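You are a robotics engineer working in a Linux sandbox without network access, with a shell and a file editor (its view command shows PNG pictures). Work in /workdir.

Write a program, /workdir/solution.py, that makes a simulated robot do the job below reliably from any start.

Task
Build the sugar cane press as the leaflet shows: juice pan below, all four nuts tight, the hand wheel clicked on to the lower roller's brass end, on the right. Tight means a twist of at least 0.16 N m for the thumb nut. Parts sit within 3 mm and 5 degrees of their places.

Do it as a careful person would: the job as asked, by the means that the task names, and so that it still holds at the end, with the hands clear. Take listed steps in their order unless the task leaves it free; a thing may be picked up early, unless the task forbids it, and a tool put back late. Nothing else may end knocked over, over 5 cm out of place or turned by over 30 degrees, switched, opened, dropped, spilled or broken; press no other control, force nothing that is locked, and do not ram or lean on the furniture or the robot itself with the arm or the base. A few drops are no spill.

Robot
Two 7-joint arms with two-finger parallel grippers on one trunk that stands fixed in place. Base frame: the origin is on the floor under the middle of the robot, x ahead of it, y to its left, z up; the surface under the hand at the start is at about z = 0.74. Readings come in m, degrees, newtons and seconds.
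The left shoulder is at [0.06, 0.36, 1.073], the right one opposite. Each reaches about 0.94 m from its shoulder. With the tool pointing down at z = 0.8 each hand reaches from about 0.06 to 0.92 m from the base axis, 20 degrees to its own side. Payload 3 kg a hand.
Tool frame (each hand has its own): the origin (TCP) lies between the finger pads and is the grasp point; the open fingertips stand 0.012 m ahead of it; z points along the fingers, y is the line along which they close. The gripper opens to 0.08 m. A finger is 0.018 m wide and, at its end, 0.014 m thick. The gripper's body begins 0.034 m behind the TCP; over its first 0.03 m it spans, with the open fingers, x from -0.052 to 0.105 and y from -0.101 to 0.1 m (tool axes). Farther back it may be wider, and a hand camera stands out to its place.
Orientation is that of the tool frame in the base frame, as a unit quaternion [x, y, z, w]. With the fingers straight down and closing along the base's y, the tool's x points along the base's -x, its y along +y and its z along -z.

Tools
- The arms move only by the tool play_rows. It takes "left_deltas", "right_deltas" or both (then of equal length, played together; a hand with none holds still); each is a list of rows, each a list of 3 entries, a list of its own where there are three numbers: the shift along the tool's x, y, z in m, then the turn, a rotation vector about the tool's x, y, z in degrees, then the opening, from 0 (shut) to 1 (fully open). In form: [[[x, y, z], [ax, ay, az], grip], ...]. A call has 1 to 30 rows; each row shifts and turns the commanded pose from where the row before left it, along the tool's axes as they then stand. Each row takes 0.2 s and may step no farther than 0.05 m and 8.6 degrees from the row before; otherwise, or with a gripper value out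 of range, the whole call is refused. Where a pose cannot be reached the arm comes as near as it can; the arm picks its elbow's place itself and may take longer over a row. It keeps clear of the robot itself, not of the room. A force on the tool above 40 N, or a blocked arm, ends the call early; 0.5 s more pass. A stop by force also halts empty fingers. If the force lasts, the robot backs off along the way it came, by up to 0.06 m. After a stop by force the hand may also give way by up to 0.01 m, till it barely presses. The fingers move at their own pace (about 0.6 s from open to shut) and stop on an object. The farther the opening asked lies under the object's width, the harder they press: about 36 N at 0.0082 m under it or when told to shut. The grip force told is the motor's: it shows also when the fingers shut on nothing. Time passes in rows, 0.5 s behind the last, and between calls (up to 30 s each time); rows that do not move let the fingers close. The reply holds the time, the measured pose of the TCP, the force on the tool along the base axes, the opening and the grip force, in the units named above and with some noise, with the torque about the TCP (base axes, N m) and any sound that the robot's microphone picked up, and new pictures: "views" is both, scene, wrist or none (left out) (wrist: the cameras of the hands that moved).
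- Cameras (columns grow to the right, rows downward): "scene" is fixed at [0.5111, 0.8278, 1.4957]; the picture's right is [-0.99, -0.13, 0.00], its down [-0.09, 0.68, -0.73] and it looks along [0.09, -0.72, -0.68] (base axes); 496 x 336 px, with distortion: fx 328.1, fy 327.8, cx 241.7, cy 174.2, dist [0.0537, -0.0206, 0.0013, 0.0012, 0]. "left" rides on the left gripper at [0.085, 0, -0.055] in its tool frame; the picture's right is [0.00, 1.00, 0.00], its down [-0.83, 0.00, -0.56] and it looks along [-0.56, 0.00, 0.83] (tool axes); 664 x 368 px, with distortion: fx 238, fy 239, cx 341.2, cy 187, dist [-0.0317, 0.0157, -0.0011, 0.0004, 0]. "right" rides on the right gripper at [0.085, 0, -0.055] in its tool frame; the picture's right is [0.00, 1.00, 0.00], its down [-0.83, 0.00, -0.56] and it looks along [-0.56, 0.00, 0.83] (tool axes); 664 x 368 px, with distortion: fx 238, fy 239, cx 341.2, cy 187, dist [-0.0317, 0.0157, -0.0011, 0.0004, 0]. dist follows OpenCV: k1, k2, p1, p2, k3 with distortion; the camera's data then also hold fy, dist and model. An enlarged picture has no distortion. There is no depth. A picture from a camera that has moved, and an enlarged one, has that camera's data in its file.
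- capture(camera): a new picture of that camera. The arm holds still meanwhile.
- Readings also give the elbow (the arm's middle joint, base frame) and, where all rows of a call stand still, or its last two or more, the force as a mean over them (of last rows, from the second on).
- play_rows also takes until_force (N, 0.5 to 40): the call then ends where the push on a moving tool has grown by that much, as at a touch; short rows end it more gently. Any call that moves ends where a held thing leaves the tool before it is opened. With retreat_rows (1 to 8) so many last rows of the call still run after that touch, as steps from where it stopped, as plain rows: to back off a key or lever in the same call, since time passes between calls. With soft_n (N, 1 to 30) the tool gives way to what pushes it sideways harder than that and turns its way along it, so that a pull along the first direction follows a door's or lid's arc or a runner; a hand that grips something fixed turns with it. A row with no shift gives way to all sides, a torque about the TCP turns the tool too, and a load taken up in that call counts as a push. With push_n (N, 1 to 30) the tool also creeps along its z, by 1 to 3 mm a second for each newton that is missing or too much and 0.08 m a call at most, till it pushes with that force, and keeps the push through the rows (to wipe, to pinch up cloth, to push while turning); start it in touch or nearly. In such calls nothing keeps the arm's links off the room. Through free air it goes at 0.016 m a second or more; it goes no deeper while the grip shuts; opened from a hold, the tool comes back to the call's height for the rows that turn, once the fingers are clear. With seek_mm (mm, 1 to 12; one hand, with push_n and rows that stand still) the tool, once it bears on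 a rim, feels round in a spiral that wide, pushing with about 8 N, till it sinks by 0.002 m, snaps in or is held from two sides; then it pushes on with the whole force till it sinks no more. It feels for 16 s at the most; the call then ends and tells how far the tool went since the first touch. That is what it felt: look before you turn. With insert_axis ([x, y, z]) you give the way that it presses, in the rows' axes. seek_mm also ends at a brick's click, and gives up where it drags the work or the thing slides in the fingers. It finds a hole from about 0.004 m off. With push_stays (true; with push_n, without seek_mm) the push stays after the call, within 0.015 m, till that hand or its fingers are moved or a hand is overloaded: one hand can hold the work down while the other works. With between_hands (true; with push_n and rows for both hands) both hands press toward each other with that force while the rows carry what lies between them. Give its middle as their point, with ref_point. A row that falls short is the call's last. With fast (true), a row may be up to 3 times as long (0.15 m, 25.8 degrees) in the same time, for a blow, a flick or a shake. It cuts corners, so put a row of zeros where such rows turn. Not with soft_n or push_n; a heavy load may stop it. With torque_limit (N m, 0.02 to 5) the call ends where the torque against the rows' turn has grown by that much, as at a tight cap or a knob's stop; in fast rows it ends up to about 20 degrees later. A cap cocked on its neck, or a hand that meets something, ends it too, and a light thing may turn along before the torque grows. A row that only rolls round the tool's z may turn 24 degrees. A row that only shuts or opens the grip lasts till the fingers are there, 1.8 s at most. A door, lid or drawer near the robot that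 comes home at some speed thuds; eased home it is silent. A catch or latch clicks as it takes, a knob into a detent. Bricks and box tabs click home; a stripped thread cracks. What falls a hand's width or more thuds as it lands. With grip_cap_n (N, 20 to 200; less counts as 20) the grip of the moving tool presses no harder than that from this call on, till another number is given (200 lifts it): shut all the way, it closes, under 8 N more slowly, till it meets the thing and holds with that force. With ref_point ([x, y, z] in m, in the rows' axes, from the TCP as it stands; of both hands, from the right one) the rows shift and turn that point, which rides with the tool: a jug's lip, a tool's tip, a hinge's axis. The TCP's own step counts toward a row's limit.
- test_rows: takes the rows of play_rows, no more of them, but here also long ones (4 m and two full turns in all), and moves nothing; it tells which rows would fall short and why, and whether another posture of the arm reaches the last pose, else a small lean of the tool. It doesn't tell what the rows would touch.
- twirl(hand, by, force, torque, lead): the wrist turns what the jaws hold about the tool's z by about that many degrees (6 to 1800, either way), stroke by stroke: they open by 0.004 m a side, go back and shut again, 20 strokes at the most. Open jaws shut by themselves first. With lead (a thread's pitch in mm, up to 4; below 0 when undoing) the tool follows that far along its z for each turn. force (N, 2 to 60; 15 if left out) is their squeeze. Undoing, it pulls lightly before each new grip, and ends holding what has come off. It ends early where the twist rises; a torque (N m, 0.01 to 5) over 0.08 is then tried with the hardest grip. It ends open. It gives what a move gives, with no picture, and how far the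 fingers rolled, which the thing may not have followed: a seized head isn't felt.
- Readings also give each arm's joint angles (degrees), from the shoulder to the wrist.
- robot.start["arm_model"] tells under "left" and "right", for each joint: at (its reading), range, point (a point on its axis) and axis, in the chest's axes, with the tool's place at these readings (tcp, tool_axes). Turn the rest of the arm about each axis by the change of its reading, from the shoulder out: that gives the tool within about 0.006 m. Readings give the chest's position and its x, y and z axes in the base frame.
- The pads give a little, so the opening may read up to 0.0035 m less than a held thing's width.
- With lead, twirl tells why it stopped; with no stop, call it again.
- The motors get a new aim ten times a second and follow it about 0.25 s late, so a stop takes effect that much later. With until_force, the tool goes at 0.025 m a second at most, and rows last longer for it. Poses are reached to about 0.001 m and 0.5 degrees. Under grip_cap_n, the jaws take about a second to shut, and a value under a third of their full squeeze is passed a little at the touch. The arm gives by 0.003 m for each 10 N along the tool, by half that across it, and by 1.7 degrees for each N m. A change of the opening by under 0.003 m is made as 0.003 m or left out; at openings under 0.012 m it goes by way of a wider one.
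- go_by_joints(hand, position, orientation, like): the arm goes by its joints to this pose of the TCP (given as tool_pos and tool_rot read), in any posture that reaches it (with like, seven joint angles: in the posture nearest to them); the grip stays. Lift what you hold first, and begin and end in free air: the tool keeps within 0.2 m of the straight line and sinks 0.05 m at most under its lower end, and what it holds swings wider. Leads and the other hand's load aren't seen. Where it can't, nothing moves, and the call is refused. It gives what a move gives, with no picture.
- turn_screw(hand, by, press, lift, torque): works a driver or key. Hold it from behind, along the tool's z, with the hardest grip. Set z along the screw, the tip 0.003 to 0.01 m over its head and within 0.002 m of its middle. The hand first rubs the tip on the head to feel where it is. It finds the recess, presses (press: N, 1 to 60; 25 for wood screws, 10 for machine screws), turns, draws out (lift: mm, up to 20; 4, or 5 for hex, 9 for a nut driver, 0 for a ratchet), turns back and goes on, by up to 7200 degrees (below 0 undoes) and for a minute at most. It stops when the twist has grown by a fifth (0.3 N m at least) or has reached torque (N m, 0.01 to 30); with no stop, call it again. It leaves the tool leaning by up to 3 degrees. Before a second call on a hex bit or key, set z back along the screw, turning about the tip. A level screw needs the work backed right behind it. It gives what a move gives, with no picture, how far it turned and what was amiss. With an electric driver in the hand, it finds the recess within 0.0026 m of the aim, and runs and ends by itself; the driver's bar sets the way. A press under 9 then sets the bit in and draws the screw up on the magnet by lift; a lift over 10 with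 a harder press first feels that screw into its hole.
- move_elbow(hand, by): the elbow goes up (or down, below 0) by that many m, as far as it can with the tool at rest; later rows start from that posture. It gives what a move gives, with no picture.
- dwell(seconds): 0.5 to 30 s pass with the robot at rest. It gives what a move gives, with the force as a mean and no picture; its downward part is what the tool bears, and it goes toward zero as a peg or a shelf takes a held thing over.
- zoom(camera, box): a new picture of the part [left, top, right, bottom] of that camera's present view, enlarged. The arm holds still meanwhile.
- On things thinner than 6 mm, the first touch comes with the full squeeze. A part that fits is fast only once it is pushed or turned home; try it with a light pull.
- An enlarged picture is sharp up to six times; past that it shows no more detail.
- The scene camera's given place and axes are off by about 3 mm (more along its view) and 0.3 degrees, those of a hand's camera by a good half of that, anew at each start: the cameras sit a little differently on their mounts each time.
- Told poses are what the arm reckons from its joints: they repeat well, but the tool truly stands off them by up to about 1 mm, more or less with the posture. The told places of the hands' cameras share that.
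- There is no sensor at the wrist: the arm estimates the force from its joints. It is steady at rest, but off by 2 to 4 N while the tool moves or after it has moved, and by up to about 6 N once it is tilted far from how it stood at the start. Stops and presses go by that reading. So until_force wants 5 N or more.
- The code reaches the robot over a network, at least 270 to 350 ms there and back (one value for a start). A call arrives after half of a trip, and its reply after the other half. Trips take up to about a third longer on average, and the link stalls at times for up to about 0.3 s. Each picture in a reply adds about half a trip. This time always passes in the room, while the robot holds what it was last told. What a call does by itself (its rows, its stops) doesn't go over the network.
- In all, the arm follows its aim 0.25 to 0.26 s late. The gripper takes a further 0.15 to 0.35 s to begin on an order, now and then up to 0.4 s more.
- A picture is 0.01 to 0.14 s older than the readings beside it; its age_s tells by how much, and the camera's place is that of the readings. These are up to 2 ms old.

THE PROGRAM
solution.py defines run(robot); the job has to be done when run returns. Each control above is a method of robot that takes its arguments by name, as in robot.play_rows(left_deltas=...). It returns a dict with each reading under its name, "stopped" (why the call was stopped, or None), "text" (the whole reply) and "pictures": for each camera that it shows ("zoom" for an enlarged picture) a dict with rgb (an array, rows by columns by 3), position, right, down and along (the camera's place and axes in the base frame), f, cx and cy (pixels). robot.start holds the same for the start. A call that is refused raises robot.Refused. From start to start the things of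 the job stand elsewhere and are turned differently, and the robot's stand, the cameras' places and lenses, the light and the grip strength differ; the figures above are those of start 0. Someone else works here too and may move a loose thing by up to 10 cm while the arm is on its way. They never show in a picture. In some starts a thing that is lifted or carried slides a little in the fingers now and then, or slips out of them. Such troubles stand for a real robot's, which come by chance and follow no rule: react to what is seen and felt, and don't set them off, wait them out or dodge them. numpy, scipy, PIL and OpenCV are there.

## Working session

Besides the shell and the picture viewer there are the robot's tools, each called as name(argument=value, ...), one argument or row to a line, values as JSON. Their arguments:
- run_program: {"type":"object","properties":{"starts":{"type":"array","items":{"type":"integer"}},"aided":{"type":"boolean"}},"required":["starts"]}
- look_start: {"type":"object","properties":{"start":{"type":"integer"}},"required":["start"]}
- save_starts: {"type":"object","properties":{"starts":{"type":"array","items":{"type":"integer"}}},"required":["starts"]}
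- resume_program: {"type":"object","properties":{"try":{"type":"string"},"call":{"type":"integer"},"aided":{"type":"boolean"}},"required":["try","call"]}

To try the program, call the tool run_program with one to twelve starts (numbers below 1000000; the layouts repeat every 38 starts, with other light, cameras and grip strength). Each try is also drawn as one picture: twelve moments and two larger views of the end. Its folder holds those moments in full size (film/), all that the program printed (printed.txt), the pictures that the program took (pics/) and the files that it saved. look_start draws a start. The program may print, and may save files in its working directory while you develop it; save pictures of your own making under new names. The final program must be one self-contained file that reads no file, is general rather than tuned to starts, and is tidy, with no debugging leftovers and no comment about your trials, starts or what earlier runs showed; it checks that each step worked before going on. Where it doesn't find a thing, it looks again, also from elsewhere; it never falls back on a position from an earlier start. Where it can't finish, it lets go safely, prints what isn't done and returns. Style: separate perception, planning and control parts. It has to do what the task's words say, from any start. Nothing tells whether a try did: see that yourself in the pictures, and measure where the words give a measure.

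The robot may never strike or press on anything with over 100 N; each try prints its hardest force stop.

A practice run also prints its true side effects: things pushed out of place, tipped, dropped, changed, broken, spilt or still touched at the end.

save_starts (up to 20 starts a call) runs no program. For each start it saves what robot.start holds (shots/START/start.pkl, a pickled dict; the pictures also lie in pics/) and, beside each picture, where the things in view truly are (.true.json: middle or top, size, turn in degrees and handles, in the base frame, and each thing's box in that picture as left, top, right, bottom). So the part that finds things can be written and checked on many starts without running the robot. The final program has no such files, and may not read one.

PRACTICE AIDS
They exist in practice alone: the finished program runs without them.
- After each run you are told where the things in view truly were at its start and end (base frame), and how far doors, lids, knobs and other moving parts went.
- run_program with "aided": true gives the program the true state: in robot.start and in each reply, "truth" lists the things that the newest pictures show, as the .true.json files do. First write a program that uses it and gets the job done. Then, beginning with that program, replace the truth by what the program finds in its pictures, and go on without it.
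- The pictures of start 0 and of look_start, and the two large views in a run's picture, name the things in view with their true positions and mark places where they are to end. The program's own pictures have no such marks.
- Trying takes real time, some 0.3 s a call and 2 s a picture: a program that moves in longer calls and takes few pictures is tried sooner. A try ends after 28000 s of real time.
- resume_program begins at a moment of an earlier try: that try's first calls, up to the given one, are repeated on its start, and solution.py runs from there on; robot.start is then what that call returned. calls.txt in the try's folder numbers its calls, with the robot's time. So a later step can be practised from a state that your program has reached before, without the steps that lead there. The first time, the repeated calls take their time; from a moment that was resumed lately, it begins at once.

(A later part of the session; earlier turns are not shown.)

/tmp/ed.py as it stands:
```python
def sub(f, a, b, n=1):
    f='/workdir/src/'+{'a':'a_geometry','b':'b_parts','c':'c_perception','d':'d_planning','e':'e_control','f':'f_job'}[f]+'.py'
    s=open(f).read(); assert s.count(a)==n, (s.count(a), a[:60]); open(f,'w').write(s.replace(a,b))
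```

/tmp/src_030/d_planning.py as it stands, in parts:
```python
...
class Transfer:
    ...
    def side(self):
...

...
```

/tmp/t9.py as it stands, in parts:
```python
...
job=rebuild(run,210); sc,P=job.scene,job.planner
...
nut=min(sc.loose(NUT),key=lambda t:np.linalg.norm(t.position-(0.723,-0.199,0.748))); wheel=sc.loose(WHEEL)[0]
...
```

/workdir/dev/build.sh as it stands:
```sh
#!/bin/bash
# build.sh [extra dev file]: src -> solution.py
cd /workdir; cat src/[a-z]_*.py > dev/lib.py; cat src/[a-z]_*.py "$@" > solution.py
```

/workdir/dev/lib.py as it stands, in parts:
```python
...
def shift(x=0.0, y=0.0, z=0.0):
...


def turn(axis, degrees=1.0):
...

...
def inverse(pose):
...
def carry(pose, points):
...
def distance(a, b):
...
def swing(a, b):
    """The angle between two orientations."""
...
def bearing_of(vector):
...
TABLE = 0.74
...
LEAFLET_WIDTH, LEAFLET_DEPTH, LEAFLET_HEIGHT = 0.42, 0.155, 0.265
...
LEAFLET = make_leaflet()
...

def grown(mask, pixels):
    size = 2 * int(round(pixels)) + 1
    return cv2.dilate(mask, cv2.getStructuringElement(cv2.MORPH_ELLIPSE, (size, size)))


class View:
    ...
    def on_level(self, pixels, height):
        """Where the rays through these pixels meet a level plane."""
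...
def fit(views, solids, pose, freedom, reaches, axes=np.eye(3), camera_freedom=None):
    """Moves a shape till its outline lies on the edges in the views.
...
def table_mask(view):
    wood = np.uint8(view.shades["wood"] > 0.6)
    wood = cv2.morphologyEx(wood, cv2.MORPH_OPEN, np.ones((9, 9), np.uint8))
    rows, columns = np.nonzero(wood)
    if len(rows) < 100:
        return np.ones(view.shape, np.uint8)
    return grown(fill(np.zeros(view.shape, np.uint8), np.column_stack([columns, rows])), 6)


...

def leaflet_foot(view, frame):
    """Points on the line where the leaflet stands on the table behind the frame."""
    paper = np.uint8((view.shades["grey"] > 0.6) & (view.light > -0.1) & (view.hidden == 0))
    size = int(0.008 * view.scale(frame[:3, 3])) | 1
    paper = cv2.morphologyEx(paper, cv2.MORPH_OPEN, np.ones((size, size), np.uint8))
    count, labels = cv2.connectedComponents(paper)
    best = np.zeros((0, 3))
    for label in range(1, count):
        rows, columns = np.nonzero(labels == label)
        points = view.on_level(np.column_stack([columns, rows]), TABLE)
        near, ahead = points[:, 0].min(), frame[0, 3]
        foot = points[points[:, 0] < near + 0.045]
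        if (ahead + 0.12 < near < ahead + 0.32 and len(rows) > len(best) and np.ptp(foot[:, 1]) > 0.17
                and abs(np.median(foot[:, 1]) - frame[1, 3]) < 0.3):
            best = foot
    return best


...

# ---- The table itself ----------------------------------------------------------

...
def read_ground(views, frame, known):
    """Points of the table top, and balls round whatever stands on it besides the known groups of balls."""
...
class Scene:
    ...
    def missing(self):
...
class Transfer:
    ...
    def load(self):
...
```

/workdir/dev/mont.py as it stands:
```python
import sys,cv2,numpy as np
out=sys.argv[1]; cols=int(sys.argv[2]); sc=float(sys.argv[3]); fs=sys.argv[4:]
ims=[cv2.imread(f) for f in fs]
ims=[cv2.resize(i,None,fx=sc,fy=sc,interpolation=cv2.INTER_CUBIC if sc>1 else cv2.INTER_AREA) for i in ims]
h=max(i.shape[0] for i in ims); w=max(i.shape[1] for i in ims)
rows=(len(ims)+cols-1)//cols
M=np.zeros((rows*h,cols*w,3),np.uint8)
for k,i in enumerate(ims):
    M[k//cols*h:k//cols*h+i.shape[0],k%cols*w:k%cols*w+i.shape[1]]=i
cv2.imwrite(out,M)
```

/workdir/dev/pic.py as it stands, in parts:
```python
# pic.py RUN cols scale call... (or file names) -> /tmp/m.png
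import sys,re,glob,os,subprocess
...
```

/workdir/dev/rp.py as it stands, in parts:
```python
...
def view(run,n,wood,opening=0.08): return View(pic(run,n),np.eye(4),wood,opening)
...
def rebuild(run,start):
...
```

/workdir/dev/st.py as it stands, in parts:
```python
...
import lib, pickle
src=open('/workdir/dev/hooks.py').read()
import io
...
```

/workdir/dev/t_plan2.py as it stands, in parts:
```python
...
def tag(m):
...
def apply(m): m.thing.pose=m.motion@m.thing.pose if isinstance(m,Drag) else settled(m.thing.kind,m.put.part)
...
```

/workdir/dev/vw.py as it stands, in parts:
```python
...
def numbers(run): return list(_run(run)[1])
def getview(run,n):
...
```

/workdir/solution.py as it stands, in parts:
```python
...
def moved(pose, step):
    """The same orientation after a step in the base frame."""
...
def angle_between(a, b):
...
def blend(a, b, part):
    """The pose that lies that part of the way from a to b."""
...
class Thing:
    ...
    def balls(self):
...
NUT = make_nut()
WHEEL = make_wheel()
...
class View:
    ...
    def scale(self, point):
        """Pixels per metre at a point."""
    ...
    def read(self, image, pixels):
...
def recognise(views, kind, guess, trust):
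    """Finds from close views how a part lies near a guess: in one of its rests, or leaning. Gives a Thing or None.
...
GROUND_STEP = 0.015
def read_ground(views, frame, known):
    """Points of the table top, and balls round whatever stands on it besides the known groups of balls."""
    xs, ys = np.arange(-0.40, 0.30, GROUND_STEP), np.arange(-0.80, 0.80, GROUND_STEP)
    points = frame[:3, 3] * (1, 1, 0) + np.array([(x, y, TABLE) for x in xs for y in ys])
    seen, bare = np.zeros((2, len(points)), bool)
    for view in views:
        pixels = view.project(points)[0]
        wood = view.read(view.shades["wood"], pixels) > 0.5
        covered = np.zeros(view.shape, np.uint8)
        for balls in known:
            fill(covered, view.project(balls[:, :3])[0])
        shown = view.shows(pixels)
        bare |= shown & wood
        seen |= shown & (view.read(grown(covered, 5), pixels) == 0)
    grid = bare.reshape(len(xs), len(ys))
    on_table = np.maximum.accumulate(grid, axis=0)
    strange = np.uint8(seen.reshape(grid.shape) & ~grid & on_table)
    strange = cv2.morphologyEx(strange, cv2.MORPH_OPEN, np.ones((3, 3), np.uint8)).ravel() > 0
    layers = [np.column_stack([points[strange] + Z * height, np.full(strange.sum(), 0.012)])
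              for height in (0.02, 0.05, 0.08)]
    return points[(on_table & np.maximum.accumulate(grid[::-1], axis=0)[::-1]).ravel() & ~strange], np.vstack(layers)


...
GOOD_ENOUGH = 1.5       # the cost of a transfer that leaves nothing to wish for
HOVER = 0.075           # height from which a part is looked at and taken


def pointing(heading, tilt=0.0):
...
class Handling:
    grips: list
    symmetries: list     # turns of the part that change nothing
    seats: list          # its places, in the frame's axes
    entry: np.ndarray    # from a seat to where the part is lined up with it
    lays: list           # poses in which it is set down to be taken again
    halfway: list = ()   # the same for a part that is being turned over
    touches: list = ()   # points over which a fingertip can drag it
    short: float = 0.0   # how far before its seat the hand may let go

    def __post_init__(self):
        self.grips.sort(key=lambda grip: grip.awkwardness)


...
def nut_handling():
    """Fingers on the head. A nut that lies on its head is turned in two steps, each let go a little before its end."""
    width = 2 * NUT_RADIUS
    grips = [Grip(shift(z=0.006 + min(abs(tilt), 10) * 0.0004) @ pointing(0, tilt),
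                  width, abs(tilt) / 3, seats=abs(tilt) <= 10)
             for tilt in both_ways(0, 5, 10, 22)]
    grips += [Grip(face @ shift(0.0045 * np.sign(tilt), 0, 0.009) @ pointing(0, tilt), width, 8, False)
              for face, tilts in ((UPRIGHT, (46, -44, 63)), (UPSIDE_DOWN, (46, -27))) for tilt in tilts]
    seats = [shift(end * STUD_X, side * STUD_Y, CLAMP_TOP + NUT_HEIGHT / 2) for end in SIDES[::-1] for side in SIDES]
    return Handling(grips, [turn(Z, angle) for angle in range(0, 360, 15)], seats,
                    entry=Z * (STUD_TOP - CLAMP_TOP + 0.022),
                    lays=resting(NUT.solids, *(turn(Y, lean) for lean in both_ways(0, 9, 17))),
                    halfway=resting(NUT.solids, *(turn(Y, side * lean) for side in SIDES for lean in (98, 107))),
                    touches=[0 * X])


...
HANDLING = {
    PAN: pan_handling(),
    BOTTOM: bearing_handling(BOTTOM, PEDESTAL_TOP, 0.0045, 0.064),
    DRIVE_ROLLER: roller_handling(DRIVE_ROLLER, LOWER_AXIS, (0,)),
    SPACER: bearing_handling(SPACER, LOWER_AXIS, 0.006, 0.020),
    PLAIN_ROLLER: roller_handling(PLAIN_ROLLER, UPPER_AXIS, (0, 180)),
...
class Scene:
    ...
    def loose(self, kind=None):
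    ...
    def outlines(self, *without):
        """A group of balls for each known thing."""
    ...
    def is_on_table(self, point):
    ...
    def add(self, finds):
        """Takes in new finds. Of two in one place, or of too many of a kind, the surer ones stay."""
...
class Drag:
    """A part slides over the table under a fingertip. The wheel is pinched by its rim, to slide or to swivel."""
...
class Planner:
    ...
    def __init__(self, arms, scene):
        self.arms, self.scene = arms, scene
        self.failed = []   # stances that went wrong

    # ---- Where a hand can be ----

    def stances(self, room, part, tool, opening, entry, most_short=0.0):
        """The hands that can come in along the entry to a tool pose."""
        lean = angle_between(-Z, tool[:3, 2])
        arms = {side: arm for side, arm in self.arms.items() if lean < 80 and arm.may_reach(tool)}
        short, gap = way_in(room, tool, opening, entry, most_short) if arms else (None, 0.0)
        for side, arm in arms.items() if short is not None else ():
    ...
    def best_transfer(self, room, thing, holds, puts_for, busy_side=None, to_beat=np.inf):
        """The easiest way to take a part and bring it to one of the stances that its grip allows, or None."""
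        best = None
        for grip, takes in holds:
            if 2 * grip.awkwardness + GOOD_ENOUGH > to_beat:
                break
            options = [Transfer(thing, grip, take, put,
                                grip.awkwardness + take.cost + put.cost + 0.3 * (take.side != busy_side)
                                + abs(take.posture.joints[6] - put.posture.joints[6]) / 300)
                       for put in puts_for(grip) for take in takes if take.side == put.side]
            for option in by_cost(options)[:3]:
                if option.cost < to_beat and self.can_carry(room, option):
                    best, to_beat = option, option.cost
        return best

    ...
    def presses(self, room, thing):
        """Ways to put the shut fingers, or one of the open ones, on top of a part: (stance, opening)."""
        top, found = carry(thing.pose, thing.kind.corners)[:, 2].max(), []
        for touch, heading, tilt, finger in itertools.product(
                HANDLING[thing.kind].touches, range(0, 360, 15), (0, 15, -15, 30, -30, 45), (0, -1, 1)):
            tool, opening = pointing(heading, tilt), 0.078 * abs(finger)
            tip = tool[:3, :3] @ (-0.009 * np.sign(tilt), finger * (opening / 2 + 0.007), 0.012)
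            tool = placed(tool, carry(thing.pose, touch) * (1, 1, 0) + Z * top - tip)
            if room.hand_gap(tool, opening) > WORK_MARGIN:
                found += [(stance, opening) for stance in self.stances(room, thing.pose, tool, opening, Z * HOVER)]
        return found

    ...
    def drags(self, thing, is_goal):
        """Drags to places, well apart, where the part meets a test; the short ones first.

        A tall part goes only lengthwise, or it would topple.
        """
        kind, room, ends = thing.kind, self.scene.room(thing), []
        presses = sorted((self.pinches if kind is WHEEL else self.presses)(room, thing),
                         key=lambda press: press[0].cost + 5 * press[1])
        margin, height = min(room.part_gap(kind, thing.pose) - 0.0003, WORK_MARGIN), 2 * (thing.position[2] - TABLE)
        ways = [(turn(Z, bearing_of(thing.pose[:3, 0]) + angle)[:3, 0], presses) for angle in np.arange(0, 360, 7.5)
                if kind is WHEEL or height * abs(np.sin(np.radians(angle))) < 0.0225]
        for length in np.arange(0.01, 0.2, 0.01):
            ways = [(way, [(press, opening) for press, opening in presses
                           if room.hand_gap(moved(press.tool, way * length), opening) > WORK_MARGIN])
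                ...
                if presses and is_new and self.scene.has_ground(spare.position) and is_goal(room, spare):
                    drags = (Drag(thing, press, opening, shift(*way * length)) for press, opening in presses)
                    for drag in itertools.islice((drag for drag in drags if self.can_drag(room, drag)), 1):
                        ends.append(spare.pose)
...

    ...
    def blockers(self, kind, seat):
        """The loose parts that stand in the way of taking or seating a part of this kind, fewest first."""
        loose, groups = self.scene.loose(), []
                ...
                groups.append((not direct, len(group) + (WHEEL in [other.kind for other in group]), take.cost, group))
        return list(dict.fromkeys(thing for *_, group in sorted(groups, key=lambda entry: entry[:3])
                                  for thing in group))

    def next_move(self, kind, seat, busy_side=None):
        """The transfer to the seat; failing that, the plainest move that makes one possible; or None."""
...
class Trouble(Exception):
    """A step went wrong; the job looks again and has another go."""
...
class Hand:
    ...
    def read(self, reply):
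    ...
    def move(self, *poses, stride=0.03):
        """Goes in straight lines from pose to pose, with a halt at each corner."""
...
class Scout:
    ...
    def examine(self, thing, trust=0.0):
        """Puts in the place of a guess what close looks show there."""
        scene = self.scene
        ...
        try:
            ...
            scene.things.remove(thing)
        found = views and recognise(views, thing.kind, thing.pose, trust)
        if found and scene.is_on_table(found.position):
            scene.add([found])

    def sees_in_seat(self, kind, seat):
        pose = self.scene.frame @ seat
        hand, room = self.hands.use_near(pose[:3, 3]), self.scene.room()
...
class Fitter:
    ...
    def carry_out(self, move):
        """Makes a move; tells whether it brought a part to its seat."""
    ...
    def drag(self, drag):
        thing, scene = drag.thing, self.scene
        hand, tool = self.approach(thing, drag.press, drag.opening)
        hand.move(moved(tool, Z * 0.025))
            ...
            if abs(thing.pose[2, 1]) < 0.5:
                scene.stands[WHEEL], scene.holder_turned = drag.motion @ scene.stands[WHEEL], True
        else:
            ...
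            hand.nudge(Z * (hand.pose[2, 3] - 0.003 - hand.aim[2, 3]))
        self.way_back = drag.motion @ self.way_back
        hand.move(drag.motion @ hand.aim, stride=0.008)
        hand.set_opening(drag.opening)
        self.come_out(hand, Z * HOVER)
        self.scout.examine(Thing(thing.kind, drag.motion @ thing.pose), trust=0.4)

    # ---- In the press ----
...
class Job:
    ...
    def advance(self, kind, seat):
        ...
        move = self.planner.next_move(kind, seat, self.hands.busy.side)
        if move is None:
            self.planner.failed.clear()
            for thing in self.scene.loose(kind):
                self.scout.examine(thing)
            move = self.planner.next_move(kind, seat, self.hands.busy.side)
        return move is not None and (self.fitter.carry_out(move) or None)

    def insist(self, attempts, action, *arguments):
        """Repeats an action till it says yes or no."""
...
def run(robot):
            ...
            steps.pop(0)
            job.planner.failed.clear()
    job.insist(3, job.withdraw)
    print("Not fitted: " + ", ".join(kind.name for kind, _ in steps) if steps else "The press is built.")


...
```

```bash
cd /workdir; cp dev/solution_v1.py solution.py; grep -h DRAG runs/038_*/log.txt | cut -d' ' -f5- | sort -k3,3n -k5,5n | awk '{printf "%s/f%s/b%s/r%s:%s,%s  ", $3,$5,$7*1000,$9,$11,$13} END{print ""}'; for s in 6 15 17 19 4 13; do echo == $s; grep -v '^#' runs/038_start$s/log.txt | tail -5 | head -4 | sed -E 's/play_rows right//; s/ M \[.*\] w/ w/; s/ J \[[^]]*\]//' | cut -c1-130; done
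```

```text
-30/f-1/b0/r135:29.0,0  -30/f-1/b0/r180:1.0,0  -30/f-1/b0/r315:27.0,0  -30/f-1/b5/r0:28.0,0  -30/f-1/b5/r180:7.0,0  -30/f0/b0/r225:28.0,0  -30/f0/b5/r0:26.0,0  -30/f0/b5/r135:27.0,0  -30/f0/b5/r180:27.0,0  -30/f1/b0/r0:0.0,0  -30/f1/b0/r45:29.0,0  -30/f1/b5/r225:29.0,0  -30/f1/b5/r315:28.0,0  -30/f1/b5/r315:29.0,0  -15/f-1/b5/r90:28.0,0  -15/f0/b5/r135:26.0,0  -15/f0/b5/r225:30.0,0  -15/f0/b5/r270:28.0,0  -15/f0/b5/r45:25.0,0  -15/f0/b5/r45:26.0,0  -15/f0/b5/r45:30.0,0  -15/f0/b5/r90:25.0,0  -15/f0/b5/r90:32.0,0  -15/f1/b5/r90:31.0,0  0/f-1/b0/r225:29.0,0  0/f-1/b0/r315:26.0,0  0/f-1/b5/r0:26.0,0  0/f-1/b5/r135:28.0,0  0/f-1/b5/r135:30.0,0  0/f-1/b5/r180:29.0,0  0/f-1/b5/r270:29.0,0  0/f-1/b5/r45:28.0,0  0/f-1/b5/r90:31.0,0  0/f-1/b5/r90:33.0,0  0/f0/b5/r135:30.0,0  0/f0/b5/r270:25.0,0  0/f1/b0/r135:24.0,0  0/f1/b0/r315:28.0,0  0/f1/b0/r90:25.0,0  0/f1/b5/r270:16.0,0  0/f1/b5/r315:25.0,0  0/f1/b5/r315:29.0,0  0/f1/b5/r90:17.0,0  15/f-1/b5/r135:29.0,0  15/f0/b5/r180:25.0,0  15/f1/b0/r225:27.0,0  15/f1/b0/r45:30.0,0  30/f-1/b5/r135:29.0,0  30/f-1/b5/r270:29.0,0  30/f-1/b5/r45:29.0,0  30/f-1/b5/r45:30.0,0  30/f-1/b5/r90:30.0,0  30/f0/b0/r90:28.0,0  30/f0/b5/r90:28.0,0  30/f0/b5/r90:28.0,0  30/f1/b5/r0:29.0,0  30/f1/b5/r225:25.0,0  30/f1/b5/r225:27.0,0  30/f1/b5/r90:27.0,0  45/f-1/b5/r270:29.0,0  45/f1/b5/r135:24.0,0  45/f1/b5/r90:30.0,0  
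== 6
67 114.4  2 {} [0.3442, -0.0639, 0.7931] F [-0.2, -2.7, -1.4] w 0.0 33.5  
68 117.3  11 {'until_force': 7.0} [0.3447, -0.0641, 0.7693] F [-0.6, -2.8, 0.4] w 0.0 33.3 stopped in row 10 (right hand): the for
69 118.8  3 {} [0.3446, -0.064, 0.7693] F [-2.3, -5.2, 8.7] w 0.0 33.4  
70 119.9  4 {} [0.3448, -0.0632, 0.7691] F [0.3, -0.5, -0.4] w 0.0061 0.0 stopped in row 2 (right hand): the force on the tool pas
== 15
57 102.9  2 {} [0.5342, -0.1432, 0.7933] F [-0.5, -0.7, 1.3] w 0.08 0.1  
58 105.9  11 {'until_force': 7.0} [0.5347, -0.1427, 0.7692] F [-0.7, 1.0, 0.9] w 0.08 0.2 stopped in row 11 (right hand): the forc
59 107.4  3 {} [0.5348, -0.1427, 0.7689] F [-1.5, 0.6, 7.6] w 0.08 0.1  
60 108.7  4 {} [0.5362, -0.1368, 0.7689] F [-1.6, 1.1, -0.4] w 0.08 0.0 stopped in row 3 (right hand): the force on the tool passe
== 17
68 121.7  2 {} [0.441, -0.1574, 0.794] F [-0.3, 0.2, 1.3] w 0.0799 0.1  
69 124.7  11 {'until_force': 7.0} [0.4413, -0.1575, 0.7691] F [-1.3, -0.4, 1.0] w 0.0799 0.0 stopped in row 11 (right hand): the f
70 126.1  3 {} [0.4414, -0.1574, 0.7687] F [-2.1, -0.8, 8.0] w 0.0799 0.0  
71 127.3  4 {} [0.4439, -0.1586, 0.7686] F [-0.7, 0.6, 0.2] w 0.0799 0.1 stopped in row 2 (right hand): the force on the tool pass
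== 19
77 125.4  2 {} [0.3377, -0.0802, 0.7929] F [2.0, -0.9, 1.6] w 0.0 23.2  
78 128.2  11 {'until_force': 7.0} [0.338, -0.0797, 0.7692] F [2.2, 0.0, 0.5] w 0.0 23.6 stopped in row 10 (right hand): the force 
79 129.6  3 {} [0.338, -0.0796, 0.7691] F [-0.1, -2.0, 9.4] w 0.0 22.7  
80 130.7  4 {} [0.3395, -0.0788, 0.7691] F [0.4, -0.5, -1.4] w 0.0 0.1 stopped in row 2 (right hand): the force on the tool passed
== 4
72 132.0  3 {} [0.4948, -0.0008, 0.8442] F [-0.8, 0.5, -1.5] w 0.0 23.3  
75 137.3  18 {} [0.4802, -0.0892, 0.8448] F [0.9, 1.1, 1.3] w 0.0784 0.1  
77 139.1  2 {} [0.4783, -0.0893, 0.7956] F [1.5, 0.3, 0.4] w 0.0784 0.0  
78 142.2  11 {'until_force': 7.0} [0.4785, -0.0894, 0.7635] F [0.6, 0.5, -1.6] w 0.0784 0.0  
== 13
62 105.9  3 {} [0.5084, -0.137, 0.843] F [-0.7, -1.6, 1.0] w 0.0 26.0  
65 109.4  9 {} [0.4448, -0.0828, 0.843] F [-1.2, -0.7, 0.6] w 0.0775 0.1  
67 111.2  2 {} [0.4448, -0.0822, 0.7921] F [-2.0, 0.2, 0.1] w 0.0775 0.0  
68 114.2  11 {'until_force': 7.0} [0.4444, -0.0819, 0.761] F [-0.4, 0.7, -0.5] w 0.0775 0.1  
```

```bash
cd /workdir && python - <<'E'
exec(open('/tmp/ed.py').read())
# --- ground: the gap between two tables
sub('c','''    """Points of the table top, and balls round whatever stands on it besides the known groups of balls."""
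''','''    """Points of the table top, and balls round whatever stands on it besides the known groups of balls.

    A dark line from front to back is the gap between two tables; it does not count as table top.
    """
''')
sub('c','''    seen, bare = np.zeros((2, len(points)), bool)
''','''    seen, bare, sound = np.zeros((3, len(points)), bool)
''')
sub('c','''        wood = view.read(view.shades["wood"], pixels) > 0.5
        covered''','''        wood = view.shades["wood"] > 0.5
        patch = np.ones((int(1.5 * GROUND_STEP * view.scale(frame[:3, 3])) | 1,) * 2, np.uint8)
        covered''')
sub('c','''        bare |= shown & wood
''','''        bare |= shown & (view.read(np.uint8(wood), pixels) > 0)
        sound |= shown & (view.read(cv2.erode(np.uint8(wood & (view.light > -0.45)), patch), pixels) > 0)
''')
sub('c','''    grid = bare.reshape(len(xs), len(ys))
    on_table = np.maximum.accumulate(grid, axis=0)
    strange = np.uint8(seen.reshape(grid.shape) & ~grid & on_table)
    strange = cv2.morphologyEx(strange, cv2.MORPH_OPEN, np.ones((3, 3), np.uint8)).ravel() > 0
    layers = [np.column_stack([points[strange] + Z * height, np.full(strange.sum(), 0.012)])
              for height in (0.02, 0.05, 0.08)]
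    return points[(on_table & np.maximum.accumulate(grid[::-1], axis=0)[::-1]).ravel() & ~strange], np.vstack(layers)
''','''    seen, bare, sound = (grid.reshape(len(xs), len(ys)) for grid in (seen, bare, sound))
    past_edge = np.maximum.accumulate(bare, axis=0)
    top = past_edge & np.maximum.accumulate(bare[::-1], axis=0)[::-1]
    top &= (top & seen & sound).sum(axis=0) >= 0.3 * (past_edge & seen).sum(axis=0)
    strange = cv2.morphologyEx(np.uint8(seen & ~bare & past_edge), cv2.MORPH_OPEN, np.ones((3, 3), np.uint8)) > 0
    layers = [np.column_stack([points[strange.ravel()] + Z * height, np.full(strange.sum(), 0.012)])
              for height in (0.02, 0.05, 0.08)]
    return points[(top & ~strange).ravel()], np.vstack(layers)
''')
E
dev/build.sh; cp dev/solution_v1.py solution.py; cd dev; for s in 201 202 203 204 205 206 207 208 209 211; do mkdir -p ../shots/$s; cp ../shots/$((s%38))/start.pkl ../shots/$s/; done
cat > /tmp/t10.py <<'E'
import sys; sys.path.insert(0,'/workdir/dev')
from rp import *
ims=[]
for s in range(200,212):
    run=f'036_start{s}'
    try: job=rebuild(run,s)
    except Exception as e: print(s,e); continue
    sc=job.scene; f=sc.frame[:3,3]; k=240
    im=np.full((int(0.72*k),int(1.62*k),3),60,np.uint8)
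    def px(p): return int((0.81-(p[1]-f[1]))*k),int((0.31-(p[0]-f[0]))*k)
    for p in sc.ground: cv2.circle(im,px(p),2,(90,150,200),-1)
    for p in sc.strangers: cv2.circle(im,px(p),2,(0,0,255),-1)
    for b in sc.outlines():
        for p in b[::3]: cv2.circle(im,px(p),0,(255,255,255),-1)
    cv2.putText(im,str(s),(5,15),0,0.5,(255,255,255),1); ims.append(im)
while len(ims)%3: ims.append(ims[0]*0)
cv2.imwrite('/tmp/m.png',np.vstack([np.hstack(ims[i:i+3]) for i in range(0,len(ims),3)]))
E
export OMP_NUM_THREADS=1; time python /tmp/t10.py
```

```text
real	1m47.708s
user	1m47.074s
sys	0m0.448s
```

View /tmp/m.png

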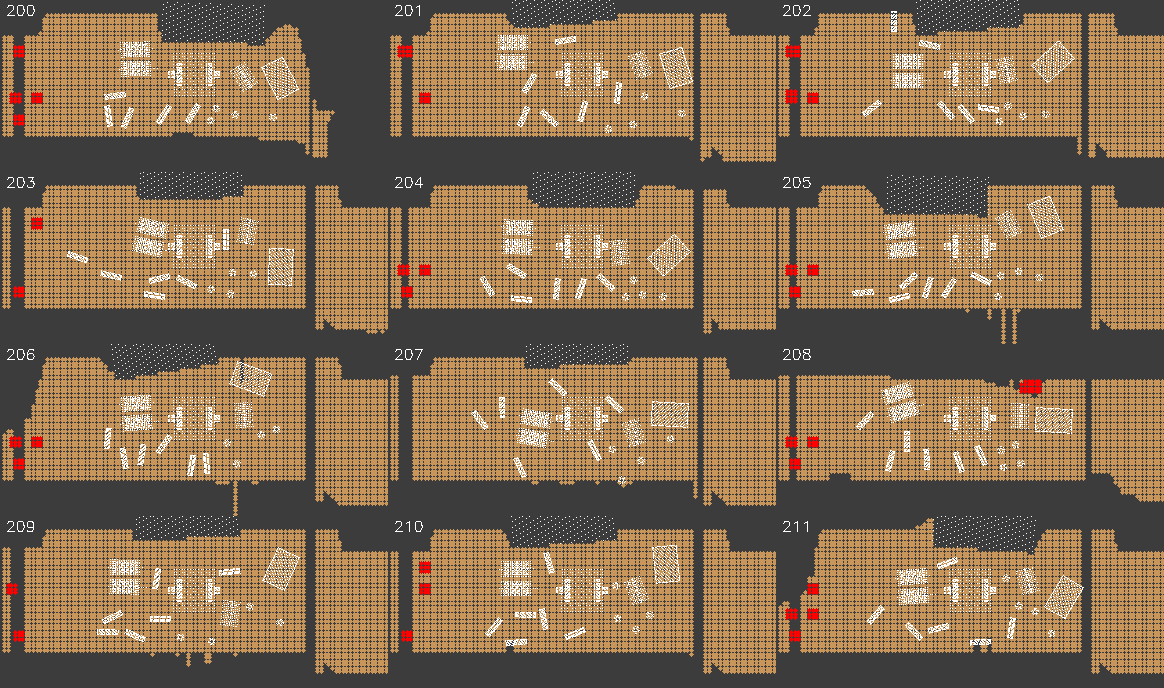

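```bash
cd /workdir && python dev/pic.py 036_start208 4 0.45 $(ls runs/036_start208/pics | grep zoom.png | head -12 | sed 's#^#pics/#'); grep -n -B3 -A3 go_by runs/036_start208/calls.txt | cut -c1-60 | tr '\n' ';' | cut -c1-900; grep -h 'survey' runs/03[2-5]_*/log.txt | grep -c 'leaflet False';  grep -l 'leaflet False' runs/03[0-8]_*/log.txt
```

```text
2
runs/034_start118/log.txt
runs/035_start132/log.txt
runs/038_start18/log.txt
runs/038_start4/log.txt
```

View /tmp/m.png

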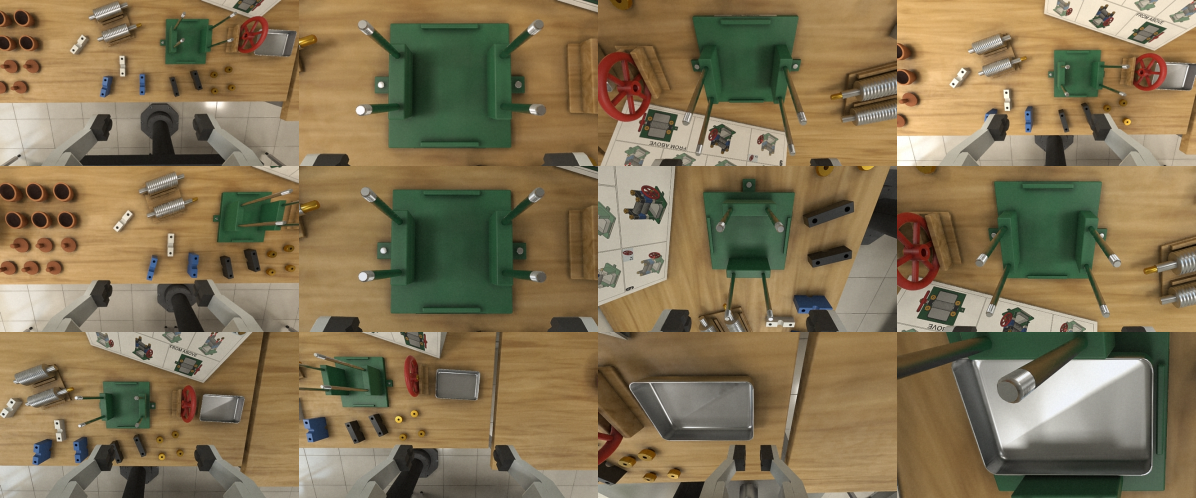

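```bash
cd /workdir && python - <<'E'
exec(open('/tmp/ed.py').read())
sub('c','''    top &= (top & seen & sound).sum(axis=0) >= 0.3 * (past_edge & seen).sum(axis=0)
    strange = cv2.morphologyEx(np.uint8(seen & ~bare & past_edge), cv2.MORPH_OPEN, np.ones((3, 3), np.uint8)) > 0
''','''    top &= (top & seen & sound).sum(axis=0) >= 0.3 * (past_edge & seen).sum(axis=0)
    top, strange = opened(top, 5), opened(seen & ~bare & past_edge, 3)
''')
sub('c','''def grown(mask, pixels):''','''def opened(mask, size):
    """The mask without what is thinner than that."""
    return cv2.morphologyEx(np.uint8(mask), cv2.MORPH_OPEN, np.ones((size, size), np.uint8)) > 0


def grown(mask, pixels):''')
sub('c','''    wood = np.uint8(view.shades["wood"] > 0.6)
    wood = cv2.morphologyEx(wood, cv2.MORPH_OPEN, np.ones((9, 9), np.uint8))
    rows, columns = np.nonzero(wood)
''','''    rows, columns = np.nonzero(opened(view.shades["wood"] > 0.6, 9))
''')
s=open('/workdir/src/c_perception.py').read()
old=s[s.index('def leaflet_foot'):s.index('# ---- The table itself')]
sub('c',old,'''def leaflet_foot(view, axes):
    """Points on the line where the leaflet stands on the table, in axes at the frame that are turned about as it is."""
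    paper = (view.shades["grey"] > 0.6) & (view.light > -0.1) & (view.hidden == 0)
    count, labels = cv2.connectedComponents(np.uint8(opened(paper, int(0.008 * view.scale(axes[:3, 3])) | 1)))
    best = np.zeros((0, 3))
    for label in range(1, count):
        rows, columns = np.nonzero(labels == label)
        points = carry(inverse(axes), view.on_level(np.column_stack([columns, rows]), TABLE))
        near = points[:, 0].min()
        foot = points[points[:, 0] < near + 0.045]
        if 0.12 < near < 0.32 and len(rows) > len(best) and np.ptp(foot[:, 1]) > 0.17 and abs(foot[:, 1].mean()) < 0.3:
            best = foot
    return best


def locate_leaflet(views, frame):
    """The leaflet's pose, or None where no view shows it."""
    options = []
    for heading in (0, -12, 12):
        axes = frame @ turn(Z, heading)
        feet = np.vstack([leaflet_foot(view, axes) for view in views])
        if len(feet):
            near, (left, right) = np.percentile(feet[:, 0], 15), np.percentile(feet[:, 1], [99.8, 0.2])
            options += [fit(views, LEAFLET.solids, axes @ shift(near, middle), (0.03, 0.05, 0, 0, 0, 5),
                            (0.03, 0.015, 0.006, 0.003))
                        for middle in (left - LEAFLET_WIDTH / 2, right + LEAFLET_WIDTH / 2)]
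    return max(options, key=lambda option: option.score).pose if options else None


''')
E
dev/build.sh; cp dev/solution_v1.py solution.py; cd dev
cat > /tmp/t11.py <<'E'
import sys; sys.path.insert(0,'/workdir/dev')
from vw import *
from st import load
import lib,glob,os,time
runs=sorted(glob.glob('/workdir/runs/03[3458]_*/state_*_survey.pkl'))[int(sys.argv[1])::2]
for f in runs:
    run=f.split('/')[-2]; n=int(os.path.basename(f).split('_')[1]); job=load(f[len('/workdir/runs/'):]); sc=job.scene
    N=[k for k in numbers(run) if k<=n][1:]; vs=[getview(run,k) for k in N]; vs=[v for v in vs if v.focal<260]
    T=[t for v in vs for t in v.truth or [] if t['name']=='leaflet'][:1]
    t0=time.time(); p=lib.locate_leaflet(vs,sc.frame)
    def S(p): return None if p is None else (np.round((carry(p,(LEAFLET_DEPTH/2,0,0))[:2]-(T[0]['centre'][:2] if T else 0))*1e3).tolist(), round(bearing_of(p[:3,0])-(T[0]['yaw']+90 if T else 0),1))
    if p is None or sc.leaflet is None or distance(p,sc.leaflet)>0.006 or swing(p,sc.leaflet)>1 or (T and max(map(abs,S(p)[0]))>15): print(run,len(vs),'old',S(sc.leaflet),'new',S(p),bool(T),round(time.time()-t0,1))
print(len(runs))
E
export OMP_NUM_THREADS=1; (python /tmp/t11.py 0 > /tmp/p0.txt 2>&1 & python /tmp/t11.py 1 > /tmp/p1.txt 2>&1; wait); tail -n 25 /tmp/p0.txt /tmp/p1.txt
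```

```text
==> /tmp/p0.txt <==
033_start41 4 old ([-19.0, -0.0], np.float64(0.4)) new ([-19.0, -0.0], np.float64(0.4)) True 0.3
034_start115 4 old ([-19.0, -2.0], np.float64(-0.4)) new ([-19.0, -2.0], np.float64(-0.4)) True 0.3
034_start118 4 old None new ([-18.0, 2.0], np.float64(-0.2)) True 0.2
034_start121 4 old ([-18.0, -0.0], np.float64(-0.2)) new ([-18.0, -0.0], np.float64(-0.2)) True 0.3
034_start123 4 old ([-17.0, 1.0], np.float64(0.4)) new ([-17.0, 1.0], np.float64(0.4)) True 0.3
034_start125 4 old ([-17.0, 2.0], np.float64(-0.5)) new ([-17.0, 2.0], np.float64(-0.5)) True 0.3
034_start127 4 old ([-17.0, 1.0], np.float64(-0.4)) new ([-17.0, 1.0], np.float64(-0.4)) True 0.3
035_start128 4 old ([-18.0, 0.0], np.float64(-0.1)) new ([-18.0, 0.0], np.float64(-0.1)) True 0.2
035_start130 4 old ([-18.0, 0.0], np.float64(-0.5)) new ([-18.0, 0.0], np.float64(-0.5)) True 0.2
035_start132 4 old None new ([-18.0, 3.0], np.float64(-0.6)) True 0.2
035_start135 4 old ([-19.0, -1.0], np.float64(-0.4)) new ([-19.0, -1.0], np.float64(-0.4)) True 0.3
035_start143 4 old ([-16.0, 4.0], np.float64(-0.4)) new ([-16.0, 4.0], np.float64(-0.4)) True 0.2
035_start151 4 old ([-19.0, -0.0], np.float64(-0.3)) new ([-19.0, 0.0], np.float64(-0.3)) True 0.3
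038_start0 4 old ([-16.0, -3.0], np.float64(0.1)) new ([-16.0, -3.0], np.float64(0.1)) True 0.2
038_start13 4 old ([-18.0, 3.0], np.float64(-0.3)) new ([-18.0, 3.0], np.float64(-0.3)) True 0.3
038_start15 4 old ([-18.0, -3.0], np.float64(-0.5)) new ([-18.0, -3.0], np.float64(-0.5)) True 0.2
038_start18 4 old None new ([-19.0, 2.0], np.float64(-0.5)) True 0.2
038_start4 4 old None new ([-19.0, 2.0], np.float64(-0.1)) True 0.2
038_start7 4 old ([-17.0, 0.0], np.float64(-0.1)) new ([-17.0, 0.0], np.float64(-0.1)) True 0.3
19

==> /tmp/p1.txt <==
033_start45 4 old ([-19.0, -2.0], np.float64(-0.3)) new ([-19.0, -2.0], np.float64(-0.3)) True 0.3
034_start116 4 old ([-18.0, -2.0], np.float64(-0.6)) new ([-18.0, -2.0], np.float64(-0.6)) True 0.3
034_start119 4 old ([-19.0, -0.0], np.float64(-0.2)) new ([-19.0, -0.0], np.float64(-0.2)) True 0.3
034_start122 4 old ([-18.0, 1.0], np.float64(-0.0)) new ([-18.0, 1.0], np.float64(-0.0)) True 0.3
034_start124 4 old ([-18.0, 1.0], np.float64(-0.1)) new ([-18.0, 1.0], np.float64(-0.1)) True 0.2
034_start126 4 old ([-19.0, -0.0], np.float64(-0.0)) new ([-19.0, -0.0], np.float64(-0.0)) True 0.3
034_start148 4 old ([-17.0, 1.0], np.float64(0.4)) new ([-17.0, 1.0], np.float64(0.4)) True 0.3
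035_start129 4 old ([-19.0, -3.0], np.float64(-0.5)) new ([-19.0, -3.0], np.float64(-0.5)) True 0.2
035_start131 4 old ([-18.0, 4.0], np.float64(0.1)) new ([-18.0, 4.0], np.float64(0.0)) True 0.2
035_start134 4 old ([-17.0, 2.0], np.float64(0.0)) new ([-17.0, 2.0], np.float64(0.0)) True 0.3
035_start137 4 old ([-17.0, -3.0], np.float64(-0.2)) new ([-17.0, -3.0], np.float64(-0.2)) True 0.3
035_start147 4 old ([-17.0, -2.0], np.float64(0.1)) new ([-17.0, -2.0], np.float64(0.1)) True 0.2
035_start162 4 old ([-19.0, -0.0], np.float64(-0.2)) new ([-19.0, -0.0], np.float64(-0.2)) True 0.2
038_start12 4 old ([-17.0, -1.0], np.float64(-0.0)) new ([-17.0, -1.0], np.float64(-0.0)) True 0.3
038_start14 4 old ([-18.0, -1.0], np.float64(-0.1)) new ([-18.0, -1.0], np.float64(-0.1)) True 0.2
038_start17 4 old ([-17.0, 1.0], np.float64(-0.4)) new ([-17.0, 2.0], np.float64(-0.4)) True 0.3
038_start6 4 old ([-19.0, 1.0], np.float64(0.2)) new ([-19.0, 1.0], np.float64(0.2)) True 0.3
19
```

```bash
cd /workdir && python - <<'E'
exec(open('/tmp/ed.py').read())
sub('d','''    touches: list = ()   # points over which a fingertip can drag it
''','''    touches: list = ()   # points over which a fingertip can drag it
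    tippy: bool = False  # whether it tips when the fingertip gets near its edge
''')
sub('d','''                    touches=[0 * X])''','''                    touches=[0 * X], tippy=True)''')
sub('d','''HOVER = 0.075           # height from which a part is looked at and taken
''','''HOVER = 0.075           # height from which a part is looked at and taken
STROKE = 0.010          # how far a part that tips easily is dragged in one go
''')
sub('d','''        self.failed = []   # stances that went wrong
''','''        self.failed = []   # stances that went wrong
        self.visited = []  # poses in which a part has been set down; to do so again would lead in a circle

    def forget(self):
        self.failed, self.visited = [], []

    def is_repeat(self, part):
        return any(distance(part, other) < 0.01 and part[2, :3] @ other[2, :3] > 0.7 for other in self.visited)
''')
sub('d','''                       for put in puts_for(grip) for take in takes if take.side == put.side]''',
'''                       for put in puts_for(grip) if not self.is_repeat(put.part)
                       for take in takes if take.side == put.side]''')
sub('d','''        top, found = carry(thing.pose, thing.kind.corners)[:, 2].max(), []
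        for touch, heading, tilt, finger in itertools.product(
                HANDLING[thing.kind].touches, range(0, 360, 15), (0, 15, -15, 30, -30, 45), (0, -1, 1)):
''','''        handling, top, found = HANDLING[thing.kind], carry(thing.pose, thing.kind.corners)[:, 2].max(), []
        tilts = (15, -15, 30, -30, 45) if handling.tippy else (0, 15, -15, 30, -30, 45)
        for touch, heading, tilt, finger in itertools.product(handling.touches, range(0, 360, 15), tilts, (0, -1, 1)):
''')
sub('d','''        A tall part goes only lengthwise, or it would topple.
        """
        kind, room, ends = thing.kind, self.scene.room(thing), []
''','''        A tall part goes only lengthwise, and one that tips easily is touched a little behind its middle.
        """
        kind, room, ends = thing.kind, self.scene.room(thing), []
        behind = 0.4 * STROKE * HANDLING[kind].tippy
''')
sub('d','''                    drags = (Drag(thing, press, opening, shift(*way * length)) for press, opening in presses)
''','''                    drags = (Drag(thing, replace(press, tool=moved(press.tool, -way * behind)), opening,
                                  shift(*way * length)) for press, opening in presses)
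''')
sub('d','''        """The loose parts that stand in the way of taking or seating a part of this kind, fewest first."""''',
'''        """The loose parts in the way of taking or seating a part of this kind, fewest first; then its neighbours."""''')
sub('d','''        return list(dict.fromkeys(thing for *_, group in sorted(groups, key=lambda entry: entry[:3])
                                  for thing in group))
''','''        in_the_way = [thing for *_, group in sorted(groups, key=lambda entry: entry[:3]) for thing in group]
        neighbours = [other for thing in self.scene.loose(kind) for other in loose
                      if other is not thing and distance(other.pose, thing.pose) < 0.1 + other.kind.length / 2]
        return list(dict.fromkeys(in_the_way + neighbours))
''')
# job
sub('f','''        """Puts in the place of a guess what close looks show there."""''','''        """Puts in the place of a guess what close looks show there, and gives that or None."""''')
sub('f','''        found = views and recognise(views, thing.kind, thing.pose, trust)
        if found and scene.is_on_table(found.position):
            scene.add([found])
''','''        found = views and recognise(views, thing.kind, thing.pose, trust)
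        if not found or not scene.is_on_table(found.position):
            return None
        scene.add([found])
        return found
''')
sub('f','''        thing, scene = drag.thing, self.scene
        hand, tool''','''        thing, scene, motion = drag.thing, self.scene, drag.motion
        if HANDLING[thing.kind].tippy:
            motion = blend(np.eye(4), motion, min(STROKE / distance(np.eye(4), motion), 1))
        hand, tool''')
sub('f','''= drag.motion @ scene.stands[WHEEL], True''','''= motion @ scene.stands[WHEEL], True''')
sub('f','''        self.way_back = drag.motion @ self.way_back
        hand.move(drag.motion @ hand.aim, stride=0.008)
''','''        self.way_back = motion @ self.way_back
        hand.move(motion @ hand.aim, stride=0.008)
''')
sub('f','''        self.scout.examine(Thing(thing.kind, drag.motion @ thing.pose), trust=0.4)
''','''        found = self.scout.examine(Thing(thing.kind, motion @ thing.pose), trust=0.4)
        if found and distance(found.pose, thing.pose) < 0.3 * distance(motion @ thing.pose, thing.pose) - 0.0001:
            raise Trouble(f"the {thing.kind.name} did not follow the hand")
''')
sub('f','''        if move is None:
            self.planner.failed.clear()
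''','''        if move is None:
            self.planner.forget()
''')
sub('f','''        return move is not None and (self.fitter.carry_out(move) or None)
''','''        if move is None:
            return False
        if self.fitter.carry_out(move):
            return True
        if isinstance(move, Transfer):
            self.planner.visited.append(move.put.part)
        return None
''')
sub('f','''            job.planner.failed.clear()
''','''            job.planner.forget()
''')
E
python dev/wrap.py; dev/build.sh; cp dev/solution_v1.py solution.py; cd dev
cat > /tmp/t12.py <<'E'
import sys; sys.path.insert(0,'/workdir/dev'); sys.path.insert(0,'/tmp')
from t9 import *
def go(sc,P,k,seat,n=14):
    line=''
    for i in range(n):
        m=P.next_move(k,seat,'right')
        if not m or getattr(m,'to_seat',0): return bool(m),line
        line+=tag(m)
        if isinstance(m,Drag) and m.thing.kind is NUT: line+=f'({angle_between(-Z,m.press.tool[:3,2]):.0f},{m.opening},{bearing_of(m.motion[:3,3]):.0f})'; m.motion=blend(np.eye(4),m.motion,min(0.009/distance(np.eye(4),m.motion),1))
        apply(m)
        if isinstance(m,Transfer): P.visited.append(m.put.part)
    return None,line
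if sys.argv[1]=='0': nut.pose=shift(0.7237,-0.1981,0.7485)
t0=time.time(); print(go(sc,P,NUT,seat),time.time()-t0)
E
export OMP_NUM_THREADS=1; (python /tmp/t12.py 0 > /tmp/p0.txt 2>&1 & python /tmp/t12.py 1 > /tmp/p1.txt 2>&1; wait); tail -n 5 /tmp/p0.txt /tmp/p1.txt
```

```text
==> /tmp/p0.txt <==
[707.6 -60.5 740. ]mm [ 0.    0.   -0.21]deg [905.3  15.7 740. ]mm [0.   0.   4.03]deg [] 81
(True, '[han>r90][thu>r17]') 60.72149467468262

==> /tmp/p1.txt <==
[707.6 -60.5 740. ]mm [ 0.    0.   -0.21]deg [905.3  15.7 740. ]mm [0.   0.   4.03]deg [] 81
(True, '[han>r90][thu~r7/0](30,0.0,-41)[thu~r6/0](30,0.0,-41)[thu~r5/0](15,0.0,-41)[thu~r4/0](15,0.0,-41)[thu~r3/0](15,0.0,-41)[thu~r2/0](15,0.0,-93)[thu~r1/0](15,0.0,-41)[thu>r17]') 137.09844064712524
```

```bash
cd /workdir && md5sum solution.py dev/solution_v1.py dev/lib.py && cat src/[a-z]_*.py | md5sum && python dev/wrap.py && diff <(cat dev/solution_v1.py) dev/lib.py | grep -c '^[<>]' && ps aux | grep -c '[t]_plan'
```

```text
5425c2173cd5a18fb0625021e7796eab  solution.py
5425c2173cd5a18fb0625021e7796eab  dev/solution_v1.py
dbb3b663dc6539608bdc2527489cf2fd  dev/lib.py
dbb3b663dc6539608bdc2527489cf2fd  -
138
0
```

```bash
cd /workdir/dev && cat > /tmp/t13.py <<'E'
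import sys; sys.path.insert(0,'/workdir/dev')
from rp import *
from t_plan2 import tag,apply
from vw import getview, numbers as vnumbers
from st import load
import lib
def whole(sc,P,name):
    line=name+' '; t0=time.time(); side='right'
    for k,H in HANDLING.items():
        for seat in H.seats:
            P.forget(); l=''
            for i in range(14):
                m=P.next_move(k,seat,side)
                if not m or getattr(m,'to_seat',0): break
                l+=tag(m); apply(m); sc.holder_turned|=isinstance(m,Drag) and m.thing.kind is WHEEL
                if isinstance(m,Transfer): P.visited.append(m.put.part)
            line+=l
            if not getattr(m,'to_seat',0): t=sc.loose(k)[0]; line+=f'{k.name[:3].upper()}:---- '
            else: t=m.thing; side=m.take.side; line+=f'{k.name[:2]}{side[0]}{m.cost:.0f} ' if l or m.cost>5.5 else '.'
            t.pose=sc.frame@seat; t.seated=True
    print(line,round(time.time()-t0),flush=True)
if __name__=='__main__':
  for run in sys.argv[1:]:
    f=glob.glob(f'/workdir/runs/{run}/state_*_survey.pkl')[0]; n=int(os.path.basename(f).split('_')[1]); job=load(f[len('/workdir/runs/'):]); sc=job.scene
    vs=[v for v in (getview(run,k) for k in [k for k in vnumbers(run) if k<=n][1:]) if v.focal<260]
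    sc.leaflet=locate_leaflet(vs,sc.frame); sc.ground,sc.strangers=read_ground(vs,sc.frame,sc.outlines())
    if sc.missing(): print(run,'missing',[k.name for k in sc.missing()]); continue
    whole(sc,job.planner,run)
E
export OMP_NUM_THREADS=1; (timeout 540 python /tmp/t13.py 038_start18 035_start132 035_start135 > /tmp/p0.txt 2>&1 & timeout 540 python /tmp/t13.py 038_start4 034_start118 035_start134 > /tmp/p1.txt 2>&1; wait); tail -n 5 /tmp/p0.txt /tmp/p1.txt
```

```text
==> /tmp/p0.txt <==
038_start18 .[bot>l0]bol5 ............ 10
035_start132 .[bot>l0]bol5 ............ 10
035_start135 ........[cla>l0]cll2 ...[han>r90]thr5 . 41

==> /tmp/p1.txt <==
038_start4 .bol6 [bot>l0]bol6 .....[cla~l2/0]cll5 ..... 39
034_start118 .bol6 [bot>l0]bol6 .....[cla~l2/0]cll5 ..... 41
035_start134 .[bot>l0]bol6 [bot~l1/0][bot>l0]bol5 .........[thu~r4/0]thr4 . 81
```

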